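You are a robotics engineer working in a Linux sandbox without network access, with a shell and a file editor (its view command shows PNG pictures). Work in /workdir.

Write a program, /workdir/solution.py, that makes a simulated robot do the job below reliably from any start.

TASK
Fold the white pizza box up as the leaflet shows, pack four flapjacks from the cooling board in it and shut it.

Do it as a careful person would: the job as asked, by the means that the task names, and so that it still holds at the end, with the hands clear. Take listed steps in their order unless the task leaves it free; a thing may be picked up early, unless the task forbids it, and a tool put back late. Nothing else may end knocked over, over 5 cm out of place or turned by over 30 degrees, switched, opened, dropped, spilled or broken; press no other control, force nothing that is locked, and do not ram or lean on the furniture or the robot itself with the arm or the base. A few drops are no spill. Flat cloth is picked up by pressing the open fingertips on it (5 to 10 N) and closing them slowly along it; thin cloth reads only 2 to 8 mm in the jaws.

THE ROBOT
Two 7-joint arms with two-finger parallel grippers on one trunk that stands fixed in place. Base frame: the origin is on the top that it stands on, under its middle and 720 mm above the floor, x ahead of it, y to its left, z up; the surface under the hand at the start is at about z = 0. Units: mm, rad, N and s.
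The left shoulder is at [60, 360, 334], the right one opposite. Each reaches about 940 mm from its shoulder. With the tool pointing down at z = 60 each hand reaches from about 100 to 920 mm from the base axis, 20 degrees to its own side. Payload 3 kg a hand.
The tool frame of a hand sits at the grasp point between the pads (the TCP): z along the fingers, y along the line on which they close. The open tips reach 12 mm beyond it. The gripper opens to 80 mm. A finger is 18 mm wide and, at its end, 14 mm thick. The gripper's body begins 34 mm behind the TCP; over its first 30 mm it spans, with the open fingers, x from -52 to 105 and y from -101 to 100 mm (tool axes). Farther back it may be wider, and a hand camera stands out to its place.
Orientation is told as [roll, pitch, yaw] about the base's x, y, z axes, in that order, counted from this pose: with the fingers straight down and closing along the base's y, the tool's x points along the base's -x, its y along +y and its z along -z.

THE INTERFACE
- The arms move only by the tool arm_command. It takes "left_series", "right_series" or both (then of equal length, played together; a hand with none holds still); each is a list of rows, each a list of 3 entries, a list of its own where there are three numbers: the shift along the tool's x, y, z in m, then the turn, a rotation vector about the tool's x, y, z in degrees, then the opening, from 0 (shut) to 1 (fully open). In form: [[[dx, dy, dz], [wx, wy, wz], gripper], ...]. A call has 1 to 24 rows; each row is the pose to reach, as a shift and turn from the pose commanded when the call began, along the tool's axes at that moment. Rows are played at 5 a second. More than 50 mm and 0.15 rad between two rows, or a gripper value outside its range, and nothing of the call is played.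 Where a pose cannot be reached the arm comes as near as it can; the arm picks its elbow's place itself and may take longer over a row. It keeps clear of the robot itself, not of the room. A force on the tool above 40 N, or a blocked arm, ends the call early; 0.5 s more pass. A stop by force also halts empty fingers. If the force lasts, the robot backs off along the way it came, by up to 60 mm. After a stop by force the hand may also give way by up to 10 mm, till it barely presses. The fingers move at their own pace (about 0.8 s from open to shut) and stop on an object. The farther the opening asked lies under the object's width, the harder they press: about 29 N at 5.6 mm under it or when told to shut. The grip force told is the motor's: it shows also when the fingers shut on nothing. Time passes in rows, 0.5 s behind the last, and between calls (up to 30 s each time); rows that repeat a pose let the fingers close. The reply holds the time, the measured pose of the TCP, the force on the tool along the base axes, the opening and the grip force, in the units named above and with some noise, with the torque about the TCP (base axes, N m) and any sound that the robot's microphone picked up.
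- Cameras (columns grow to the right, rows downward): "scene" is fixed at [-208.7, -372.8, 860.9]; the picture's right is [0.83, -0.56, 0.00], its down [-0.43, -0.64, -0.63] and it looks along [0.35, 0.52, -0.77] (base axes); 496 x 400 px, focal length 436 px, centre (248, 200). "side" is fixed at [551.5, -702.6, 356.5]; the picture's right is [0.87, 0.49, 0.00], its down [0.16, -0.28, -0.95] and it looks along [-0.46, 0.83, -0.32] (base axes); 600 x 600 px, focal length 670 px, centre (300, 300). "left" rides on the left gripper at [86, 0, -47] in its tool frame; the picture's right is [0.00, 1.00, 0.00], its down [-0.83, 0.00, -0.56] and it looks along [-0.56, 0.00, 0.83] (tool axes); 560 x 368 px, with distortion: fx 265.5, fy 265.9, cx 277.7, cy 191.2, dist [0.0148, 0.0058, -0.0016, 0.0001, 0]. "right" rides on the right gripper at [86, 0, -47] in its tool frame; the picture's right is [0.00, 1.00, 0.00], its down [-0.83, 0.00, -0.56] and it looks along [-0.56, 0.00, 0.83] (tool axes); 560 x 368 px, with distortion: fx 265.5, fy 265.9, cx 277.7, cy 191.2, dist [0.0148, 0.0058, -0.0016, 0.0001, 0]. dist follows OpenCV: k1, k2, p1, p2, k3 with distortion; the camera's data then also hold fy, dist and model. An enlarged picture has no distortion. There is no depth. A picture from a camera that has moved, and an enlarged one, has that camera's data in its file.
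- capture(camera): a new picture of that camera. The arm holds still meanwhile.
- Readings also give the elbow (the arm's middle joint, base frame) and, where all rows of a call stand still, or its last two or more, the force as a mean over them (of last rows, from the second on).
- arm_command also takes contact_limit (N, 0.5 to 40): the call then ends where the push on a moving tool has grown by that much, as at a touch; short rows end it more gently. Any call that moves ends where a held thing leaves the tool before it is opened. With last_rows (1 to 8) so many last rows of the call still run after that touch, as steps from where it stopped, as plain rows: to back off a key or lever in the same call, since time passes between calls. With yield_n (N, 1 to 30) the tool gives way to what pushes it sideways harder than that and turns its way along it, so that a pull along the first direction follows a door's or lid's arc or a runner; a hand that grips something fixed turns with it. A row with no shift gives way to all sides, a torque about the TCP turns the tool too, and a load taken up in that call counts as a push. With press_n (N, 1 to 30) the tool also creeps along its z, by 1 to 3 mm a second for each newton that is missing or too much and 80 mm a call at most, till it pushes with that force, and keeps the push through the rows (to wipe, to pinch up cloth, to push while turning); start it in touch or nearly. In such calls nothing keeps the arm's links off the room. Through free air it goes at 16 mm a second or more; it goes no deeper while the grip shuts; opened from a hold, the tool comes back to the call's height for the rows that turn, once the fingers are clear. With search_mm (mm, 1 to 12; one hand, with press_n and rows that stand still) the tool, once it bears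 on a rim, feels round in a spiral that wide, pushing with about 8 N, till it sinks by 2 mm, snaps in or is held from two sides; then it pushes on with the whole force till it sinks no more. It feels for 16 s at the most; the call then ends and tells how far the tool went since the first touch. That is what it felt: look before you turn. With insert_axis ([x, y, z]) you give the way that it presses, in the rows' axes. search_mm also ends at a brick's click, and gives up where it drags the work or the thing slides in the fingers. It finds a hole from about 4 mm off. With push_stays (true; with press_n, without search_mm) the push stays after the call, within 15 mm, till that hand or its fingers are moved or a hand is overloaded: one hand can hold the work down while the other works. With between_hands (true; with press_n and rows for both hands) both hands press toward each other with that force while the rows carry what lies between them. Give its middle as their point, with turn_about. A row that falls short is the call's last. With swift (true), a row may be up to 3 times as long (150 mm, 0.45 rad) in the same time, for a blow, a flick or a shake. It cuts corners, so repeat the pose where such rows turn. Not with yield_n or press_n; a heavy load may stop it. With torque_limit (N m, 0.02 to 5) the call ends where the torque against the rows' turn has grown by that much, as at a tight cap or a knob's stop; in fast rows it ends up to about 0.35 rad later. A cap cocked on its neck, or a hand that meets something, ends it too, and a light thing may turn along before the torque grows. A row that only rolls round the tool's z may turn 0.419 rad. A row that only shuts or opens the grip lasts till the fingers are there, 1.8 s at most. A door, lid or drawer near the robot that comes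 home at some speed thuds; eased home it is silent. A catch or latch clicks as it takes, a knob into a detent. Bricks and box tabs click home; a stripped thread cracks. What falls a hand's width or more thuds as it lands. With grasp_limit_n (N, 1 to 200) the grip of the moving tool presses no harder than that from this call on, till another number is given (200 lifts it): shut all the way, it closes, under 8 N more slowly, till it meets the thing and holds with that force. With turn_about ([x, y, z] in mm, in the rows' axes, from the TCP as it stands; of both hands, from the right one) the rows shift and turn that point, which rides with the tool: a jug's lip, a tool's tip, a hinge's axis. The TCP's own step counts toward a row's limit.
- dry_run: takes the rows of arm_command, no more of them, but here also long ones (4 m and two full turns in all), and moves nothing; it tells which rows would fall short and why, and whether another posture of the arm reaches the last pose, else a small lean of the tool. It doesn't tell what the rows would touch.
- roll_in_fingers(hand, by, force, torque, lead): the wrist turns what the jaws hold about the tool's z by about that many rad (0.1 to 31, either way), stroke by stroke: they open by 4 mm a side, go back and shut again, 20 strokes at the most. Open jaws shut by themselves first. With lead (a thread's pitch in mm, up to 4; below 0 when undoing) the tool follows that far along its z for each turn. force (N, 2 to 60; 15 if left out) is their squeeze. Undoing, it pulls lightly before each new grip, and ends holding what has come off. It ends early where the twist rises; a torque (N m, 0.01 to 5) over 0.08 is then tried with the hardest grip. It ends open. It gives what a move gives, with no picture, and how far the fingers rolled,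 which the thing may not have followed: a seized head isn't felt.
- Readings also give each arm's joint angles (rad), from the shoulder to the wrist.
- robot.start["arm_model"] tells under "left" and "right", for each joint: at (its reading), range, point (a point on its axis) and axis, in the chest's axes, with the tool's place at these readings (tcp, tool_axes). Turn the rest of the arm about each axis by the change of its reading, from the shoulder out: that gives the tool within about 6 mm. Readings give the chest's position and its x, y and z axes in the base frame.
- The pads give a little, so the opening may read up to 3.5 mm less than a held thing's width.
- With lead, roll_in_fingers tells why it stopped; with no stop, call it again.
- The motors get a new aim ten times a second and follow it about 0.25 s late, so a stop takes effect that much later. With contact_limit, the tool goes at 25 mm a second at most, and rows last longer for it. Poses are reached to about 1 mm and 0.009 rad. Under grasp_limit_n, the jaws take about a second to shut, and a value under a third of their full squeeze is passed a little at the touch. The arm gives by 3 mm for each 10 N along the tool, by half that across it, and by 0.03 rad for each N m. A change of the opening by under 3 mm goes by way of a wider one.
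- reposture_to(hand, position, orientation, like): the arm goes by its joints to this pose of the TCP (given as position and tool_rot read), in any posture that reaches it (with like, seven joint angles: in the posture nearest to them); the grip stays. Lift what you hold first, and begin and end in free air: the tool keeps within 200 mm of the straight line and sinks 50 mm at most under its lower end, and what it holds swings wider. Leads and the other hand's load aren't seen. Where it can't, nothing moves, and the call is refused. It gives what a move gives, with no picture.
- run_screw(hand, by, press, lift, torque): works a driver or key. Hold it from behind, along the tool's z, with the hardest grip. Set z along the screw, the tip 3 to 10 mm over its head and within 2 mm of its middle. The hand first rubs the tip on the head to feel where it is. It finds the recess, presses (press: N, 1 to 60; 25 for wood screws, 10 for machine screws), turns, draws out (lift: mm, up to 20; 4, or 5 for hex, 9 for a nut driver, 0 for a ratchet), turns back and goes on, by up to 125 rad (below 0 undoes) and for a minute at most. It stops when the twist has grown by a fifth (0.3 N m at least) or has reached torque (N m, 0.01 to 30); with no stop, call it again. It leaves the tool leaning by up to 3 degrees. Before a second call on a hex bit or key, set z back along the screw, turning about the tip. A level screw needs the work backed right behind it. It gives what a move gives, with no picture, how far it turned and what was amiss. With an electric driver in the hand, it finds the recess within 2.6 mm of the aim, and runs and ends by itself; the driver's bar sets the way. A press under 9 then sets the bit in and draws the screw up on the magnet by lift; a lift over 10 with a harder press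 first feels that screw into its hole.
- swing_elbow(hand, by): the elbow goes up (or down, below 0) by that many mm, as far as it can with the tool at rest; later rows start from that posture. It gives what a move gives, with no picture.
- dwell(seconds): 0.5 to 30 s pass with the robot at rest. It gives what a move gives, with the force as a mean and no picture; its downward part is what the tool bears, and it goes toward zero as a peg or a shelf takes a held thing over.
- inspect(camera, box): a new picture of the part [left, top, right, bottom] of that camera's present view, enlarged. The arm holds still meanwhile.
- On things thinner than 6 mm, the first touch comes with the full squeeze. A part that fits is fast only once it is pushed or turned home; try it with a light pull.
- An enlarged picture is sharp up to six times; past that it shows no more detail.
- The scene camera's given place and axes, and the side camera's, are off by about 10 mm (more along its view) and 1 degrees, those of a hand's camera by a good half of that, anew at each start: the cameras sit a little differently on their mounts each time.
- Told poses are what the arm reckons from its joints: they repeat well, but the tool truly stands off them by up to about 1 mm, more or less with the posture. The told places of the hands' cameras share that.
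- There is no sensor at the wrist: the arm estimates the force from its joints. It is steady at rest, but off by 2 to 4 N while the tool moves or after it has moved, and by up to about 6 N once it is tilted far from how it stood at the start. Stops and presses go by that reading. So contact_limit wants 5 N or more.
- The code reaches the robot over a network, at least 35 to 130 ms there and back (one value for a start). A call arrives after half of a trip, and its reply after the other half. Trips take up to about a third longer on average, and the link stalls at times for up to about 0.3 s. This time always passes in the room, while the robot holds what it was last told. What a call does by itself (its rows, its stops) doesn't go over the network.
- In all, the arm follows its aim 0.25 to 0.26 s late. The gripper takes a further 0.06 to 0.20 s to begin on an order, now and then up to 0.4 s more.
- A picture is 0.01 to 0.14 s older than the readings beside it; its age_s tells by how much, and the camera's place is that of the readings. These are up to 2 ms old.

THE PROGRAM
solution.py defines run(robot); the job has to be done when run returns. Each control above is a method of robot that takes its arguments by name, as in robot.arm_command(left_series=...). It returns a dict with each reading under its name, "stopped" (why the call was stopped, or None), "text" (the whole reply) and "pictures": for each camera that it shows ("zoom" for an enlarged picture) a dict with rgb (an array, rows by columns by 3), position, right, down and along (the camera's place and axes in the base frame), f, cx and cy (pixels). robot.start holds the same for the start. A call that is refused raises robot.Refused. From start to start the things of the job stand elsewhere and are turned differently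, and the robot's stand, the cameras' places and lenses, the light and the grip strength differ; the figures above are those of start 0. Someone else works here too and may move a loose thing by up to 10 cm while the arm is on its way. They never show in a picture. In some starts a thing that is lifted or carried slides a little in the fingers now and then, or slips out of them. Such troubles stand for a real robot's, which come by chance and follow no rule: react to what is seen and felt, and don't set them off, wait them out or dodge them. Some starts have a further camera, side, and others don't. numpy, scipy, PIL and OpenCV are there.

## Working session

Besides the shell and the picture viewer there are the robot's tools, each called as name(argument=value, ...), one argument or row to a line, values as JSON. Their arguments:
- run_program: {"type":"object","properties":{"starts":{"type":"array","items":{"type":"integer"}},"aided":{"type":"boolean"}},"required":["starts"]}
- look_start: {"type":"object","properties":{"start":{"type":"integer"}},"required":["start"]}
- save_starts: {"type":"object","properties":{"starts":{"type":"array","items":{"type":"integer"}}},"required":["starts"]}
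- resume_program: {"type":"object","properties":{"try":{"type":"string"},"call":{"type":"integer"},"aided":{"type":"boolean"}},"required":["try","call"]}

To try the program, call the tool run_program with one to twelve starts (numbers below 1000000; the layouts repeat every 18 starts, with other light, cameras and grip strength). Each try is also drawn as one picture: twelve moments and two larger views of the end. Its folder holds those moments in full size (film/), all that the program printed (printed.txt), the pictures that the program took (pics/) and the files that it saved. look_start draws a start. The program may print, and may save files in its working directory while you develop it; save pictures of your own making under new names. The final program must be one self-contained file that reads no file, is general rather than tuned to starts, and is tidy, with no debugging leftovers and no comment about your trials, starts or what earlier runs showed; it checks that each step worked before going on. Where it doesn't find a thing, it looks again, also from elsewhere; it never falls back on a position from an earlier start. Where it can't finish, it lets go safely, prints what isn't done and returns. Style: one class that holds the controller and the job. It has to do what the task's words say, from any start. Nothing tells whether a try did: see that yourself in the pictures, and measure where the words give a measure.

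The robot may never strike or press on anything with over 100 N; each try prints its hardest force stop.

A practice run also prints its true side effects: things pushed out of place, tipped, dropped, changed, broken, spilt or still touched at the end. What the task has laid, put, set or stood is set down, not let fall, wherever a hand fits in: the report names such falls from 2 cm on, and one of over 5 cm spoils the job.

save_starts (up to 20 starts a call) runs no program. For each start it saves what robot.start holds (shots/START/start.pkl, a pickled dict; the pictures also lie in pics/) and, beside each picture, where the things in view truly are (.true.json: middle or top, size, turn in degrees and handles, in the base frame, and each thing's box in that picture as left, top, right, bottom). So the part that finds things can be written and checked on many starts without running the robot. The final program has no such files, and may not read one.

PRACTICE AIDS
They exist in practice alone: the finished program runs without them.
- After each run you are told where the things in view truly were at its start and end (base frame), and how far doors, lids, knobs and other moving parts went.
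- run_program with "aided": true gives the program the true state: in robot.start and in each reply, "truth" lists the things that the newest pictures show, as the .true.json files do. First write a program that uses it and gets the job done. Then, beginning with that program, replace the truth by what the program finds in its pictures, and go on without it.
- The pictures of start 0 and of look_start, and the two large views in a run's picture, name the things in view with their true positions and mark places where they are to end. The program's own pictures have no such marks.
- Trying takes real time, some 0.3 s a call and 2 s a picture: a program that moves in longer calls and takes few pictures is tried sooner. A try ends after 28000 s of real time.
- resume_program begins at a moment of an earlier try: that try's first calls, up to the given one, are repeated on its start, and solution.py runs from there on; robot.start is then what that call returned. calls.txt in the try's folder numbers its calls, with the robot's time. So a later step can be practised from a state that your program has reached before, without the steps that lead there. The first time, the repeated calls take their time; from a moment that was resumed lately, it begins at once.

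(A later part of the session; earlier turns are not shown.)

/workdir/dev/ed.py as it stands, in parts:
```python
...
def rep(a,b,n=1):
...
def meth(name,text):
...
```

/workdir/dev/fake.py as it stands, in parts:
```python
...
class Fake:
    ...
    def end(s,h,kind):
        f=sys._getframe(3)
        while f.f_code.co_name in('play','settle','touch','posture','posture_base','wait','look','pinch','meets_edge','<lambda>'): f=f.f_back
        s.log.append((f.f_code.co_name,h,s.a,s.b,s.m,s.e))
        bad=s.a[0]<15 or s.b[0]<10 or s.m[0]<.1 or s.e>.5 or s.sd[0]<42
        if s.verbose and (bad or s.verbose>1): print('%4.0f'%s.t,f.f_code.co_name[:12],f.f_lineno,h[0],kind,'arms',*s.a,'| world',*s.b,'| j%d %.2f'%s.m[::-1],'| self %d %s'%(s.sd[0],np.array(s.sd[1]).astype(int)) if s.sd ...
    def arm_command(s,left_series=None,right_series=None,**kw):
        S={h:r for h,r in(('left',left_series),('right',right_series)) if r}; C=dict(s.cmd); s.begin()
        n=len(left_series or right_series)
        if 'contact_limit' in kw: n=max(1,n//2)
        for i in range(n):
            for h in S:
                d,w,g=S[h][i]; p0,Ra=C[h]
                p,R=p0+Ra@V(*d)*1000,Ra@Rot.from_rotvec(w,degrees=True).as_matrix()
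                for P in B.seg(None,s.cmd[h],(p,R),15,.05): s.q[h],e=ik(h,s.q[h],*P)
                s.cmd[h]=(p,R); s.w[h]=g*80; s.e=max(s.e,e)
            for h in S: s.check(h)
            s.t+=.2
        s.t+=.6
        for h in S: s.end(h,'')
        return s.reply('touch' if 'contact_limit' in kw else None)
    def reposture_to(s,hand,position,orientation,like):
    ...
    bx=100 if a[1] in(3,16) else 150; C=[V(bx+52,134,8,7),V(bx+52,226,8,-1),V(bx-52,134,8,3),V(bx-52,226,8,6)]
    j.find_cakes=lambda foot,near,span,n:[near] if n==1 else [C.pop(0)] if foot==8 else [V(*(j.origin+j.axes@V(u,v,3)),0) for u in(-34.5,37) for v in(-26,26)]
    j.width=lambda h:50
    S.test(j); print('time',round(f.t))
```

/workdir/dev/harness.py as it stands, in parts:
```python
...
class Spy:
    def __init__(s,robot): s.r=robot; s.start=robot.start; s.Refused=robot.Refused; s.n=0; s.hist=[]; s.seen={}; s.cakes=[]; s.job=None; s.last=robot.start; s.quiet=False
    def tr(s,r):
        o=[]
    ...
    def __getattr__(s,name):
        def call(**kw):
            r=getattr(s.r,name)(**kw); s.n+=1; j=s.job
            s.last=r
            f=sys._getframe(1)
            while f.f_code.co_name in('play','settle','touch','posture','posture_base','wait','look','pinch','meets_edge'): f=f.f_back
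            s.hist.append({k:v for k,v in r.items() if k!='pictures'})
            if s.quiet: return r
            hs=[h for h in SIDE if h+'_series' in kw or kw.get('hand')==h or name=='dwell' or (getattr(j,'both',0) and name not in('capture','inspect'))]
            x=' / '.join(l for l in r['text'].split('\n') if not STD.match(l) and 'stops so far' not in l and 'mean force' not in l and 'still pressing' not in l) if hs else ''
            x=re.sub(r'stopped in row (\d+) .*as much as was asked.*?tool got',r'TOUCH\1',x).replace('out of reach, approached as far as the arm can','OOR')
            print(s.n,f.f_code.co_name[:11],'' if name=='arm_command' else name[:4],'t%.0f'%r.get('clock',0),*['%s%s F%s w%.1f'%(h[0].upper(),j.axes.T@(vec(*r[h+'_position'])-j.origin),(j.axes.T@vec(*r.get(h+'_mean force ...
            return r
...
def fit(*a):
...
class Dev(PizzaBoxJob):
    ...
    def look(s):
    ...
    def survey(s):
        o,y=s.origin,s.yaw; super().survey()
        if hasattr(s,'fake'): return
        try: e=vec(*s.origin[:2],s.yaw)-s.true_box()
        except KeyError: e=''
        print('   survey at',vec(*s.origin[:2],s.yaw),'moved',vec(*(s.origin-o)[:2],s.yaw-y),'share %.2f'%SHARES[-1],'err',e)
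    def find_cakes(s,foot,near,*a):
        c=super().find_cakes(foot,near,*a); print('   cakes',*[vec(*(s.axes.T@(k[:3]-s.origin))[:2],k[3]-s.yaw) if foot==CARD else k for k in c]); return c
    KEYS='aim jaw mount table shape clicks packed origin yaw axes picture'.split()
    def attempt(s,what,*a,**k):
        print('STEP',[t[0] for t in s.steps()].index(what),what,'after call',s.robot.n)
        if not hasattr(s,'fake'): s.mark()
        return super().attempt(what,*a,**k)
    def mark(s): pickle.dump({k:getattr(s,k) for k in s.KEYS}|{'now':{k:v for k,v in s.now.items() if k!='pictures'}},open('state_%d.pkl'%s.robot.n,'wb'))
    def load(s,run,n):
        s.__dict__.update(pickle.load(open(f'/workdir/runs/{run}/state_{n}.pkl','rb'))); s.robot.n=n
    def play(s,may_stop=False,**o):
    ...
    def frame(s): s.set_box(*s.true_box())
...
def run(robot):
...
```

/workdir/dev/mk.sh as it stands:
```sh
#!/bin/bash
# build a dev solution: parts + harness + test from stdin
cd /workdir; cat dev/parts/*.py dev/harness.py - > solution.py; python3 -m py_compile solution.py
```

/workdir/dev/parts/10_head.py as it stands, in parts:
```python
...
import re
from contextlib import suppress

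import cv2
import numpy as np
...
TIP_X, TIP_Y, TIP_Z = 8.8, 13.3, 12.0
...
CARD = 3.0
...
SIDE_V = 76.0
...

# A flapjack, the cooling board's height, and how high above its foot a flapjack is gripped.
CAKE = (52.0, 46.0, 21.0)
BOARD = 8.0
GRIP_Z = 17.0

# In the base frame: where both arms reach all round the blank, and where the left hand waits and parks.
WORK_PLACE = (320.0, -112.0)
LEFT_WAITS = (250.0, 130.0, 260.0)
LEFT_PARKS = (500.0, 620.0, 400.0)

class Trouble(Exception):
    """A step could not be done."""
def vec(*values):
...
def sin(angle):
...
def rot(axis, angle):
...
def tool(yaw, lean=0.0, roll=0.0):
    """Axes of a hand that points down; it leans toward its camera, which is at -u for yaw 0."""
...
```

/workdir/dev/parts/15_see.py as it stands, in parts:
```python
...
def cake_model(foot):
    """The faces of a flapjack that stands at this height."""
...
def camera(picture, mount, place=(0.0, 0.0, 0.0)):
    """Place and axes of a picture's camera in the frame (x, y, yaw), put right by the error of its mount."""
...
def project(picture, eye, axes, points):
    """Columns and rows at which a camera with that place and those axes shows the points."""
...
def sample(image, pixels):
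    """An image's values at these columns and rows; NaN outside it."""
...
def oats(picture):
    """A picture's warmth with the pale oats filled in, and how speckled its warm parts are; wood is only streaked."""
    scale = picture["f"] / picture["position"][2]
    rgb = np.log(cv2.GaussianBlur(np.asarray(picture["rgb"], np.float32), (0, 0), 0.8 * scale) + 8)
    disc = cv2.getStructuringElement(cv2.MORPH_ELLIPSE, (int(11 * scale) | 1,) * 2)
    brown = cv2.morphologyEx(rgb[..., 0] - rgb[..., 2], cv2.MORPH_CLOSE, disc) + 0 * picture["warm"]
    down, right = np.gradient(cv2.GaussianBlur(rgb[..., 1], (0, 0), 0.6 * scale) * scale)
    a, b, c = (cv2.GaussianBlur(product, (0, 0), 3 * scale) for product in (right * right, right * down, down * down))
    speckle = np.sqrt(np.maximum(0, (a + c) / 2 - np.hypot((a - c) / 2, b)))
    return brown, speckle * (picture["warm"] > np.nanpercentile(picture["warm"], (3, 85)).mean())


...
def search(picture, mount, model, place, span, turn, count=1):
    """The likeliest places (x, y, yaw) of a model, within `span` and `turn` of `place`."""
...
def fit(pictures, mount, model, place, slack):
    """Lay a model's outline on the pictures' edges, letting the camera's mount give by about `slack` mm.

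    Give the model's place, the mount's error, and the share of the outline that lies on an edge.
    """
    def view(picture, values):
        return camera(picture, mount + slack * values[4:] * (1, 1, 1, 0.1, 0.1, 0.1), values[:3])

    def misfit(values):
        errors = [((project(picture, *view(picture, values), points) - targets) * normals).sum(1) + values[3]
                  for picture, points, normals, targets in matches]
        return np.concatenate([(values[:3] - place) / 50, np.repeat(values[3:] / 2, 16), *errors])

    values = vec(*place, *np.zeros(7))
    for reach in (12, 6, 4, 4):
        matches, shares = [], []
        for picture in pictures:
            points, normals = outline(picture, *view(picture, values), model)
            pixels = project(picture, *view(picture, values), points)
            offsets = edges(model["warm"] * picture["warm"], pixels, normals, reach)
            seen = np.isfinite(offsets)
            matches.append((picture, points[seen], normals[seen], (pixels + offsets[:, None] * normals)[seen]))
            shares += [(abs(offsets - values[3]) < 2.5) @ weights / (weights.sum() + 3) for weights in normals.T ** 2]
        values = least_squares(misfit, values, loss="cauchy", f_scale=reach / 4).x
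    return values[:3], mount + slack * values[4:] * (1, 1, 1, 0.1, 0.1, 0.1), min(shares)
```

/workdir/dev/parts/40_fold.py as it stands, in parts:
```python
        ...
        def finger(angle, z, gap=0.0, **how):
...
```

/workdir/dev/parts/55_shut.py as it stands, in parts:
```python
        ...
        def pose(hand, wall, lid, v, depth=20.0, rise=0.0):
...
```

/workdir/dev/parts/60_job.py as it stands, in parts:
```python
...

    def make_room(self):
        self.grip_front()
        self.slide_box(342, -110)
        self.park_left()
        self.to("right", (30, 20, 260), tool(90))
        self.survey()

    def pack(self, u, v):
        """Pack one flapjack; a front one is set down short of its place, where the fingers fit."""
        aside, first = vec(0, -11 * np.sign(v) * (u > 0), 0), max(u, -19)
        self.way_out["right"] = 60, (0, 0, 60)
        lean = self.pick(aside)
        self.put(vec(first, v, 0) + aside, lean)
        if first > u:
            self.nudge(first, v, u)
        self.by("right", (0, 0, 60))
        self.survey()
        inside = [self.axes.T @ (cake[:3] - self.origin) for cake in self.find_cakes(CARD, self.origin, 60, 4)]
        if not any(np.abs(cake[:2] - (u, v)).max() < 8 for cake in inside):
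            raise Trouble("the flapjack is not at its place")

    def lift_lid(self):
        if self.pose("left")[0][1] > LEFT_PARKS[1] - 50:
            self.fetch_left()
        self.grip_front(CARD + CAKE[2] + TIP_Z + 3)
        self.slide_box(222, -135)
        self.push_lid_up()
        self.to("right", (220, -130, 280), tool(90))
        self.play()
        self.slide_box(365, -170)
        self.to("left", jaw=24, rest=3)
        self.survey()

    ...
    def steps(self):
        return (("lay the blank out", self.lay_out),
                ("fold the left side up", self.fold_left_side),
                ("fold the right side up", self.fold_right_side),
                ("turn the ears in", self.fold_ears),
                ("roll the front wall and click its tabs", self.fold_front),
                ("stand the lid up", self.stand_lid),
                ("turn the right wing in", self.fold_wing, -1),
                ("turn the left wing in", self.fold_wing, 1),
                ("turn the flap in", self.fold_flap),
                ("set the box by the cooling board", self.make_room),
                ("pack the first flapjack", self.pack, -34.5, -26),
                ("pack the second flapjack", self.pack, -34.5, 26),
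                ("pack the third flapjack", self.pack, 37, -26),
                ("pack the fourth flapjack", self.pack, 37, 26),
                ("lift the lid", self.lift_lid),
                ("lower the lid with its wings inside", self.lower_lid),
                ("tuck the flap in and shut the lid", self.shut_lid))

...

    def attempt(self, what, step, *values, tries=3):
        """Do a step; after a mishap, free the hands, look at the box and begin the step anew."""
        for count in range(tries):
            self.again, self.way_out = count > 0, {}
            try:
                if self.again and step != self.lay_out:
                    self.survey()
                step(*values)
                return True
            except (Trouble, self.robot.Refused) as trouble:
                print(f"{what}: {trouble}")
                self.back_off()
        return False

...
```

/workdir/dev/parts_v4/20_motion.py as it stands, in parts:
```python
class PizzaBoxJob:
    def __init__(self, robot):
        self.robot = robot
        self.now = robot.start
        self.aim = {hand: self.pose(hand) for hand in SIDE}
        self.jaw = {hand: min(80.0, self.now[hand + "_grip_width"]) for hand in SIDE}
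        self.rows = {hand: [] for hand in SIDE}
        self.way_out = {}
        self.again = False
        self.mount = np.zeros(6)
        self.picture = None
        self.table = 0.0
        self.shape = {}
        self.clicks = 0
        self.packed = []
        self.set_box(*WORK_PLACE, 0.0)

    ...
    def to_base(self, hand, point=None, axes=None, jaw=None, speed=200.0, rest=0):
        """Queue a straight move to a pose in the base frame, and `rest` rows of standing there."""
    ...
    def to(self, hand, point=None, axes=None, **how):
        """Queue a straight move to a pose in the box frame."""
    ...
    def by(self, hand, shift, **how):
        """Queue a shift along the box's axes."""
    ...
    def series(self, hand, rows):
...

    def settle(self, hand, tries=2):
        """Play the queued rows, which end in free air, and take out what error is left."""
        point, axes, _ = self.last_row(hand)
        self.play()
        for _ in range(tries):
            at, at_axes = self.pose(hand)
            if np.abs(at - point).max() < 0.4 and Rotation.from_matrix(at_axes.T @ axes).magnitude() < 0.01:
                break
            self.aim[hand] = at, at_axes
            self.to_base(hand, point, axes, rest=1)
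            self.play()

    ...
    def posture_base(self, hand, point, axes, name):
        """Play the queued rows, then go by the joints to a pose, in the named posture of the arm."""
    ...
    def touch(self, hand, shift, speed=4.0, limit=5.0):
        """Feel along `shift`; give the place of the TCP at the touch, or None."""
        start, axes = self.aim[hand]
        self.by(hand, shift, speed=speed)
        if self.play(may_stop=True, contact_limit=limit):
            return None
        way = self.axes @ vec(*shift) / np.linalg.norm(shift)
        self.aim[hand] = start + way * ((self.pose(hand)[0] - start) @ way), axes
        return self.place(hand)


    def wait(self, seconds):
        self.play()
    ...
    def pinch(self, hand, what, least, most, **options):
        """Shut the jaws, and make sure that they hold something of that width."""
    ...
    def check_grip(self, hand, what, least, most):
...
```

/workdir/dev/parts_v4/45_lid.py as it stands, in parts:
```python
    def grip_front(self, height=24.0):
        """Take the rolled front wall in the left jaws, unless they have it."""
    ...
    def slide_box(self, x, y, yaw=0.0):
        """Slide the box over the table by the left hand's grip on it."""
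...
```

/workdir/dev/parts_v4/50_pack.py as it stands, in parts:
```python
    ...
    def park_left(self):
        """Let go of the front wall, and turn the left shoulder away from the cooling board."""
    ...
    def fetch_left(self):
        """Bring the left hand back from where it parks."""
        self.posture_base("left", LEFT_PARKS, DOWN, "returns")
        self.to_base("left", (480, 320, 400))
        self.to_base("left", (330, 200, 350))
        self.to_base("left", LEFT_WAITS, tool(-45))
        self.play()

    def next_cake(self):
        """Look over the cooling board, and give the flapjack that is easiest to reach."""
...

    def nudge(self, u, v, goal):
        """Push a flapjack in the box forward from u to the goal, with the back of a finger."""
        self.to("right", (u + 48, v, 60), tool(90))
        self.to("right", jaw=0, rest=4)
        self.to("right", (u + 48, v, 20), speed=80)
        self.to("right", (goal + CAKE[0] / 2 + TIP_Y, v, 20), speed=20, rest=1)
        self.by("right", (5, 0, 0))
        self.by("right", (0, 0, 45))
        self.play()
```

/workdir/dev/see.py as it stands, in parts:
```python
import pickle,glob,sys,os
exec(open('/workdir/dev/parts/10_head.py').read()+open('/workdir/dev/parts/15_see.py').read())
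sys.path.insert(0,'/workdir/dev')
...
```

```bash
cd /workdir/dev; cat > /tmp/e.py <<'E'
from ed import *
rep('''GRIP_Z = 17.0
''','''GRIP_Z = 17.0
PLACES = ((-36.0, -30.0), (-36.0, 30.0), (36.0, -30.0), (36.0, 30.0))
''')
rep('''# A flapjack, the cooling board's height, and how high above its foot a flapjack is gripped.''','''# A flapjack, the cooling board's height, how high above its foot a flapjack is gripped, and where each one goes.''')
rep('''WORK_PLACE = (320.0, -112.0)
''','''WORK_PLACE = (320.0, -112.0)
PACK_PLACE = (342.0, -106.0)
''')
rep("# In the base frame: where both arms reach all round the blank, and where the left hand waits and parks.","# In the base frame: where the box is folded and packed, and where the left hand waits and parks.")
rep("from contextlib import suppress\n","from contextlib import suppress\nfrom itertools import product\n")
rep("for product in (right * right, right * down, down * down))","for term in (right * right, right * down, down * down))")
rep("cv2.GaussianBlur(product, (0, 0), 3 * scale)","cv2.GaussianBlur(term, (0, 0), 3 * scale)")
rep("        self.packed = []\n","")
rep('''    return values[:3], mount + slack * values[4:] * (1, 1, 1, 0.1, 0.1, 0.1), min(shares)
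''','''    return values[:3], mount + slack * values[4:] * (1, 1, 1, 0.1, 0.1, 0.1), min(shares)


def cake_top(image, picture, mount, cake, half):
    """What an image made of a picture shows on a level square at the top of a flapjack, a pixel for each mm."""
    ticks = np.arange(-half, half + 1)
    square = np.stack(np.meshgrid(ticks, ticks, cake[2] + CAKE[2]), -1)[:, :, 0]
    return np.nan_to_num(sample(image, project(picture, *camera(picture, mount, cake[[0, 1, 3]]), square)))


def find_cakes(picture, mount, foot, near, span):
    """The flapjacks within `span` of `near`, taken to stand at that height: x, y, foot and the long side's turn."""
    (brown, speckle), model = oats(picture), cake_model(foot)
    places = search({**picture, "warm": brown + 15 * np.minimum(speckle, 0.03)}, mount, model, (*near, 0), span, 45, 8)
    places = [place for place in places
              if np.percentile(cake_top(speckle, picture, mount, np.insert(place, 2, foot), 15), 25) > 0.016]
    cakes = []
    for place in places:
        alone = {**picture, "warm": brown.copy()}
        for other in places:
            if other is not place:
                pixels = project(picture, *camera(picture, mount, other), model["sheets"] * (1.2, 1.2, 1))
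                cv2.fillConvexPoly(alone["warm"], cv2.convexHull(pixels.reshape(-1, 2).astype(np.int32)), np.nan)
        fits = [fit([alone], mount, model, place + (0, 0, turn), 0.2) for turn in (0, 90)]
        fitted, _, share = max(fits, key=lambda result: result[2])
        if share > 0.3:
            cakes.append(np.insert(fitted, 2, foot))
    return cakes


def find_again(cake, far, near, mount):
    """Find a flapjack's oats in a second picture, whose parallax also tells its height; None if it has gone."""
    tops, slopes = [], []
    for picture, half in ((far, 18), (near, 30)):
        top = cake_top(np.log(np.asarray(picture["rgb"], np.float32)[..., 1] + 8), picture, mount, cake, half)
        tops.append(cv2.GaussianBlur(top, (0, 0), 1.2) - cv2.GaussianBlur(top, (0, 0), 4))
        ray = cake[:3] + (0, 0, CAKE[2]) - camera(picture, mount)[0]
        slopes.append(ray / -ray[2])
    _, likeness, _, spot = cv2.minMaxLoc(cv2.matchTemplate(tops[1], tops[0], cv2.TM_CCOEFF_NORMED))
    if likeness < 0.45:
        return None
    shift, parallax = rot("z", cake[3]) @ vec(spot[0] - 12, spot[1] - 12, 0), slopes[0] - slopes[1]
    lower = np.clip(shift @ parallax / (parallax @ parallax + 0.05), 0, cake[2])
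    return cake + vec(*shift + lower * slopes[1], 0)
''')
meth('find_cakes','''
    def in_box(self, cake):
        """A flapjack's u and v, and how far it is turned from square with the box."""
        return vec(*(self.axes.T @ (cake[:3] - self.origin))[:2], (cake[3] - self.yaw + 45) % 90 - 45)

    def cakes_inside(self):
        """The flapjacks that the last picture shows in the box."""
        cakes = find_cakes(self.picture, self.mount, CARD, self.origin[:2], 66)
        return [cake for cake in cakes if abs(self.in_box(cake)[:2]).max() < SIDE_V]

    def cakes_outside(self):
        """Look over the cooling board and the table beside it, and give the flapjacks there."""
        for point, lean in (((200, 100, 190), 0), ((250, 40, 260), -10), ((240, 130, 270), -5)):
            self.to_base("right", point, tool(90, lean), jaw=80)
            cakes = find_cakes(self.look(), self.mount, BOARD, (point[0] - 20, point[1] + 10), 170)
            cakes = [cake for cake in cakes if abs(self.in_box(cake)[:2]).max() >= SIDE_V]
            if cakes:
                return cakes
        raise Trouble("no flapjack is in sight")

    def fills(self, cake, u, v):
        """Whether a flapjack lies at that place; one in front must leave room for a finger behind it."""
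        return (abs(self.in_box(cake) - (u - 1.5, v, 0)) < (6 if u < 0 else 15, 12, 16)).all()
''')
rep('''    def settle(self''','''    def reaches(self, hand, points, axes):
        """Whether the arm could take the tool through these points of the base frame."""
        rows = self.series(hand, [(vec(*point), axes, self.jaw[hand]) for point in points])
        return "fall short" not in self.robot.dry_run(**{hand + "_series": rows})["text"]

    def settle(self''')
rep("        return self.place(hand)\n\n\n","        return self.place(hand)\n\n")
meth('next_cake','''
    def choose_grip(self, cakes, others, wanted):
        """The handiest grip on one of these flapjacks that has room for the fingers and is in reach.

        It is told as the flapjack, the hand's turn and lean, and how far aside of the middle it grips.
        """
        walls = [((self.origin + self.axes @ vec(u, v, 0))[:2].tolist(), (176, 24) if v else (24, 176), self.yaw)
                 for u, v in ((-78, 0), (95, 0), (0, SIDE_V), (0, -SIDE_V))]
        grips = []
        for cake, across, aside, lean in product(cakes, (0, 1), (-15, -10, -5, 0, 5, 10, 15), (0, 10, 20, 30)):
            turn = (cake[3] + 90 * across + 45) % 180 - 45
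            point = cake[:3] + rot("z", turn) @ vec(0, aside, GRIP_Z)
            jaws = point[:2].tolist(), (CAKE[across] + 2 * TIP_Y + 11, 2 * TIP_X + 4), turn
            blocks = walls + [(other[:2].tolist(), CAKE[:2], other[3]) for other in others if other is not cake]
            if not any(cv2.rotatedRectangleIntersection(jaws, block)[0] for block in blocks):
                cost = (cake[1] - 3 * cake[0]) / 10 + abs(turn) / 2 + lean + 0.7 * abs(aside - wanted)
                grips.append((cost, point, (cake, turn, lean, aside)))
        for _, point, grip in sorted(grips, key=lambda entry: entry[0]):
            way = vec((max(point[0], 190), point[1], 90), point + (0, 0, 45), point) + (-3, 5, 0)
            if self.reaches("right", way, tool(90 + grip[1], grip[2])):
                return grip
        raise Trouble("no flapjack can be gripped")
''')
meth('pick','''
    def pick(self, cake, turn, lean, aside):
        """Take a flapjack that the last picture shows; give how high above its foot it is held."""
        far, offset = self.picture, rot("z", turn) @ vec(0, aside, GRIP_Z)
        width = CAKE[int(abs(sin(turn - cake[3])) > 0.5)]
        point = cake[:3] + offset
        self.to_base("right", (max(point[0], 190), point[1], 90), tool(90 + turn, lean), jaw=80)
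        self.to_base("right", point + (0, 0, 45))
        cake = find_again(cake, far, self.look(), self.mount)
        if cake is None:
            raise Trouble("the flapjack is no longer where it was seen")
        point = cake[:3] + offset
        point[2] = max(point[2], BOARD + TIP_Z + 1.5)
        self.way_out["right"] = width + 9, (0, 0, 45)
        self.to_base("right", point + (0, 0, 22), jaw=width + 9, speed=80, rest=1)
        self.play()
        self.to_base("right", point, speed=25, rest=1)
        if not self.play(may_stop=True, contact_limit=6):
            raise Trouble("a finger came down on something")
        self.pinch("right", "the flapjack", 41, 56, grasp_limit_n=4.5)
        return point[2] - cake[2]

    def carry(self):
        """Play the queued rows, and make sure that the flapjack has come along."""
        if not self.play(may_stop=True):
            raise Trouble(f"the flapjack didn't come along: {self.now['stopped']}")
        self.check_grip("right", "the flapjack", 41, 56)
''')
meth('put','''
    def put(self, u, v, lean, aside, height):
        """Carry the flapjack low over the others and the side, and set it down on the floor, its far edge first."""
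        half, tilt = (CAKE[0] + CAKE[1] - 1 - self.width("right")) / 2, max(0, lean - 10)
        point = vec(u, v + half, CARD + 0.8) - rot("x", -tilt) @ vec(0, half - aside, -height)
        x, y, _ = self.aim["right"][0]
        self.to_base("right", (x, y, height + (38 if y > 60 else 48)), speed=60, rest=1)
        self.carry()
        if y > 60:
            self.to_base("right", (max(x, 190), y, height + 38), speed=120)
            self.to_base("right", (215, 40, height + 38), tool(90, lean), speed=120)
        if self.place("right")[1] > SIDE_V:
            self.to("right", (u, 122, point[2] + 45), tool(90, lean - tilt), speed=120)
            self.carry()
        self.to("right", point + (0, 0, 45), tool(90, lean - tilt), speed=80, rest=1)
        self.to("right", point + (0, 0, 11), speed=60)
        self.carry()
        self.to("right", point, speed=12, rest=1)
        self.play()
        width = self.width("right") + 1
        self.to("right", jaw=width + 6.5)
        self.play(grasp_limit_n=200)
        self.by("right", (0, 0, 40), speed=80)
        self.play()
        return width
''')
meth('nudge','''
    def nudge(self, u, v, goal):
        """Push the back of a flapjack in the box forward from u to the goal, with the back of a finger."""
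        self.to("right", (u + TIP_Y + 6, v, 58), tool(90))
        self.to("right", jaw=0, rest=4)
        self.to("right", (u + TIP_Y + 6, v, 20), speed=80)
        self.to("right", (goal + TIP_Y, v, 20), speed=20, rest=1)
        self.by("right", (5, 0, 0))
        self.by("right", (0, 0, 40))
        self.play()

''')
meth('make_room','''
    def make_room(self):
        self.fetch_left()
        self.grip_front(CARD + CAKE[2] + TIP_Z + 3)
        self.slide_box(*PACK_PLACE)
        self.park_left()
        self.to("right", (30, 20, 260), tool(90))
        self.survey()
''')
rep('''        """Bring the left hand back from where it parks."""
''','''        """Bring the left hand back, if it is parked."""
        if self.pose("left")[0][1] < LEFT_PARKS[1] - 50:
            return
''')
rep('''        if self.pose("left")[0][1] > LEFT_PARKS[1] - 50:
            self.fetch_left()
''','''        self.fetch_left()
''')
meth('pack','''
    def pack(self, u, v):
        """Fill one place, with a flapjack that lies astray in the box or else with one from outside."""
        if np.linalg.norm(self.origin[:2] - PACK_PLACE) > 30 or abs(self.yaw) > 15:
            self.make_room()
        inside = self.cakes_inside()
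        if any(self.fills(cake, u, v) for cake in inside):
            return
        cakes = [cake for cake in inside if not any(self.fills(cake, *place) for place in PLACES)]
        cakes = cakes or self.cakes_outside()
        self.to_base("right", (225, 70, 130), tool(90))
        self.posture_base("right", (225, 70, 120), tool(90), "packs")
        # At the back, the fingers have most room between the ears; in front, only short of the place.
        cake, turn, lean, aside = self.choose_grip(cakes, cakes + inside, -10 * np.sign(v) * (u > 0))
        first = max(u, -18)
        width = self.put(first, v, lean, aside, self.pick(cake, turn, lean, aside))
        if first > u:
            self.nudge(first + width / 2, v, u + width / 2)
        self.to("right", (30, 10, 100))
        self.survey()
        if not any(self.fills(cake, u, v) for cake in self.cakes_inside()):
            raise Trouble("the flapjack is not at its place")
''')
rep('''                ("pack the first flapjack", self.pack, -34.5, -26),
                ("pack the second flapjack", self.pack, -34.5, 26),
                ("pack the third flapjack", self.pack, 37, -26),
                ("pack the fourth flapjack", self.pack, 37, 26),
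''','''                *((f"pack flapjack {number}", self.pack, *place) for number, place in enumerate(PLACES, 1)),
''')
rep("tries=3):","tries=4):")
E
PYTHONPATH=. python3 /tmp/e.py
python3 - <<'E'
s=open('harness.py').read()
a=s.index("    def find_cakes(s"); b=s.index("    KEYS=")
s=s[:a]+'''    def cakes_inside(s):
        c=super().cakes_inside(); print('   cakes in',*map(s.in_box,c)); return c
    def cakes_outside(s):
        c=super().cakes_outside(); print('   cakes',*c); return c
    def pick(s,*a):
        h=super().pick(*a); print('   cakes grip',a[0],vec(*a[1:],h)); return h
'''+s[b:]
s=s.replace(" packed origin"," origin").replace("'pinch','meets_edge')","'pinch','meets_edge','carry')")
s=s.replace("            s.last=r\n","            if name=='dry_run':\n                s.hist.append({'text':r['text']})\n                if not s.quiet: print(s.n,'dry','short' in r['text'] and r['text'][:150].replace('\\n',' '))\n                return r\n            s.last=r\n")
open('harness.py','w').write(s)
s=open('fake.py').read()
a=s.index("    j.find_cakes="); b=s.index("    j.width=")
s=s[:a]+'''    IN=[]; j.cakes_inside=lambda:list(IN); j.cakes_outside=lambda:C; S.find_again=lambda c,*a:c; nud=j.put
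    def put(u,v,*a): IN.append(V(*(j.origin+j.axes@V(36*np.sign(u),v,3)),0)); C.pop(0); return nud(u,v,*a)
    j.put=put; j.reaches=lambda h,P,R:P[-1][1]-np.interp(P[-1][0],(100,150,200),(204,234,246))<np.degrees(np.arccos(-R[2,2]))
'''+s[b:]
s=s.replace("'meets_edge','<lambda>'","'meets_edge','carry','<lambda>'")
open('fake.py','w').write(s)
E
./mk.sh <<'E'
def test(j): j.run(); j.mark()
E
python3 fake.py 1 3 2>&1 | cut -c1-200 | sed -n '/STEP 9/,/STEP 15/p;/Trace/,$p'; grep -h "dry_run" ../runs/086_start24/calls.txt | head -3; grep -rl "fall short" ../runs/*/printed.txt | head -3
```

```text
STEP 9 set the box by the cooling board after call 160
STEP 10 pack flapjack 1 after call 167
pack flapjack 1: a finger came down on something
pack flapjack 1: a finger came down on something
pack flapjack 1: a finger came down on something
pack flapjack 1: a finger came down on something
Not done: pack flapjack 1; pack flapjack 2; pack flapjack 3; pack flapjack 4; lift the lid; lower the lid with its wings inside; tuck the flap in and shut the lid
time 514
50 76.2 s dry_run
51 76.3 s dry_run
52 76.3 s dry_run
../runs/008_start2/printed.txt
../runs/053_start14/printed.txt
../runs/086_start24/printed.txt
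```

```bash
cd /workdir/dev; sed -i "s/if 'contact_limit' in kw: n=max(1,n\/\/2)/tch='contact_limit' in kw and 'touch' in [sys._getframe(i).f_code.co_name for i in range(6)]\n        if tch: n=max(1,n\/\/2)/; s/return s.reply('touch' if 'contact_limit' in kw else None)/return s.reply('touch' if tch else None)/" fake.py; python3 fake.py 1 3 2>&1 | cut -c1-200 | sed -n '/STEP 9/,/STEP 15/p;/Trace/,$p'; grep -h "fall short" ../runs/086_start24/printed.txt | head -2 | cut -c1-400
```

```text
STEP 9 set the box by the cooling board after call 160
STEP 10 pack flapjack 1 after call 167
   cakes grip [152. 134.   8.   7.] [ 7.  0.  0. 17.]
Traceback (most recent call last):
Traceback (most recent call last):
  File "/workdir/dev/fake.py", line 77, in <module>
  File "/workdir/dev/fake.py", line 77, in <module>
    S.test(j); print('time',round(f.t))
  File "/workdir/solution.py", line 1443, in test
  File "/workdir/solution.py", line 1443, in test
    def test(j): j.run(); j.mark()
  File "/workdir/solution.py", line 1330, in run
  File "/workdir/solution.py", line 1330, in run
    if not self.attempt(*step):
  File "/workdir/solution.py", line 1418, in attempt
  File "/workdir/solution.py", line 1418, in attempt
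    return super().attempt(what,*a,**k)
  File "/workdir/solution.py", line 1320, in attempt
  File "/workdir/solution.py", line 1320, in attempt
    step(*values)
  File "/workdir/solution.py", line 1246, in pack
  File "/workdir/solution.py", line 1246, in pack
    if not any(self.fills(cake, u, v) for cake in self.cakes_inside()):
  File "/workdir/solution.py", line 1246, in <genexpr>
  File "/workdir/solution.py", line 1246, in <genexpr>
    if not any(self.fills(cake, u, v) for cake in self.cakes_inside()):
AttributeError: 'Dev' object has no attribute 'fills'
AttributeError: 'Dev' object has no attribute 'fills'
{'stopped': None, 'text': "right hand would fall short: row 1, 2, 3 (row 1: the arm would meet the robot's body; short by 17.0 mm and 0.0 rad; no clear posture reaches the last pose from here)", 'right hand would fall short': "row 1, 2, 3 (row 1: the arm would meet the robot's body; short by 17.0 mm and 0.0 rad; no clear posture reaches the last pose from here)", 'truth': [{'name': 'white pizza bo
```

```bash
cd /workdir/dev; python3 - <<'E'
import re
e=open('/tmp/e.py').read()
fn=e[e.index('def find_cakes(picture'):e.index('def find_again')]
s=open('parts/15_see.py').read(); a=s.index('    def in_box'); b=s.index('def find_again'); m=s[a:b].rstrip('\n')+'\n'
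open('parts/15_see.py','w').write(s[:a]+fn+s[b:])
s=open('parts/30_look.py').read(); open('parts/30_look.py','w').write(s[:s.index('    def find_cakes')]+m+'\n')
E
./mk.sh <<'E'
def test(j): j.run(); j.mark()
E
python3 fake.py 1 3 2>&1 | cut -c1-200 | sed -n '/STEP 9/,/STEP 15/p'
```

```text
STEP 9 set the box by the cooling board after call 160
STEP 10 pack flapjack 1 after call 167
   cakes grip [152. 134.   8.   7.] [ 7.  0.  0. 17.]
STEP 11 pack flapjack 2 after call 182
   cakes grip [152. 226.   8.  -1.] [-1.  0.  0. 17.]
STEP 12 pack flapjack 3 after call 197
 510 pick 940 r  arms 88 left_l0 right_bbox | world 1 right_l5c w_pole | j4 0.63   [ 0.57  0.67  0.95  2.3  -0.96  0.66  0.63]
 511 pick 947 r  arms 88 left_l0 right_bbox | world 0 right_l5c w_pole | j4 0.75   [ 0.62  0.71  0.88  2.28 -1.02  0.63  0.66]
 513 pick 949 r  arms 88 left_l0 right_bbox | world -2 right_l5c w_pole | j4 0.76   [ 0.66  0.76  0.82  2.25 -1.08  0.61  0.7 ]
 513 pick 951 r  arms 88 left_l0 right_bbox | world -2 right_l5c w_pole | j4 0.78   [ 0.66  0.76  0.82  2.25 -1.08  0.61  0.7 ]
   cakes grip [ 48. 134.   8.   3.] [ 3.  0. 10. 17.]
 515 put 966 r  arms 88 left_l0 right_bbox | world -1 right_l5c w_pole | j4 0.75   [ 0.6   0.69  0.9   2.29 -1.    0.64  0.65]
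 519 put 972 r  arms 89 left_l0 right_bbox | world 8 right_cam w_bracket | j4 0.51   [-0.11  0.6   0.88  2.34 -0.91  0.59 -0.07]
STEP 13 pack flapjack 4 after call 211
 541 pick 949 r  arms 33 left_l0 right_bbox | world 7 right_l5c w_bracket | j6 0.86   [ 0.81  0.8   0.63  2.1  -1.54  0.29  1.03]
 541 pick 951 r  arms 33 left_l0 right_bbox | world 7 right_l5c w_bracket | j6 0.86   [ 0.81  0.8   0.63  2.1  -1.54  0.29  1.03]
   cakes grip [ 48. 226.   8.   6.] [  6.  20. -10.  17.]
 548 put 972 r  arms 36 left_l0 right_bbox | world 8 right_bbox w_leaflet | j4 0.48   [-0.13  0.56  0.82  2.43 -0.89  0.33 -0.13]
STEP 14 lift the lid after call 225
STEP 15 lower the lid with its wings inside after call 244
```

```bash
cd /workdir/dev; sed -i 's/(u, 122, point\[2\] + 45)/(u, 115, point[2] + 45)/' parts/50_pack.py; ./mk.sh <<'E'
def test(j): j.run(); j.mark()
E
```

```text
(no output)
```

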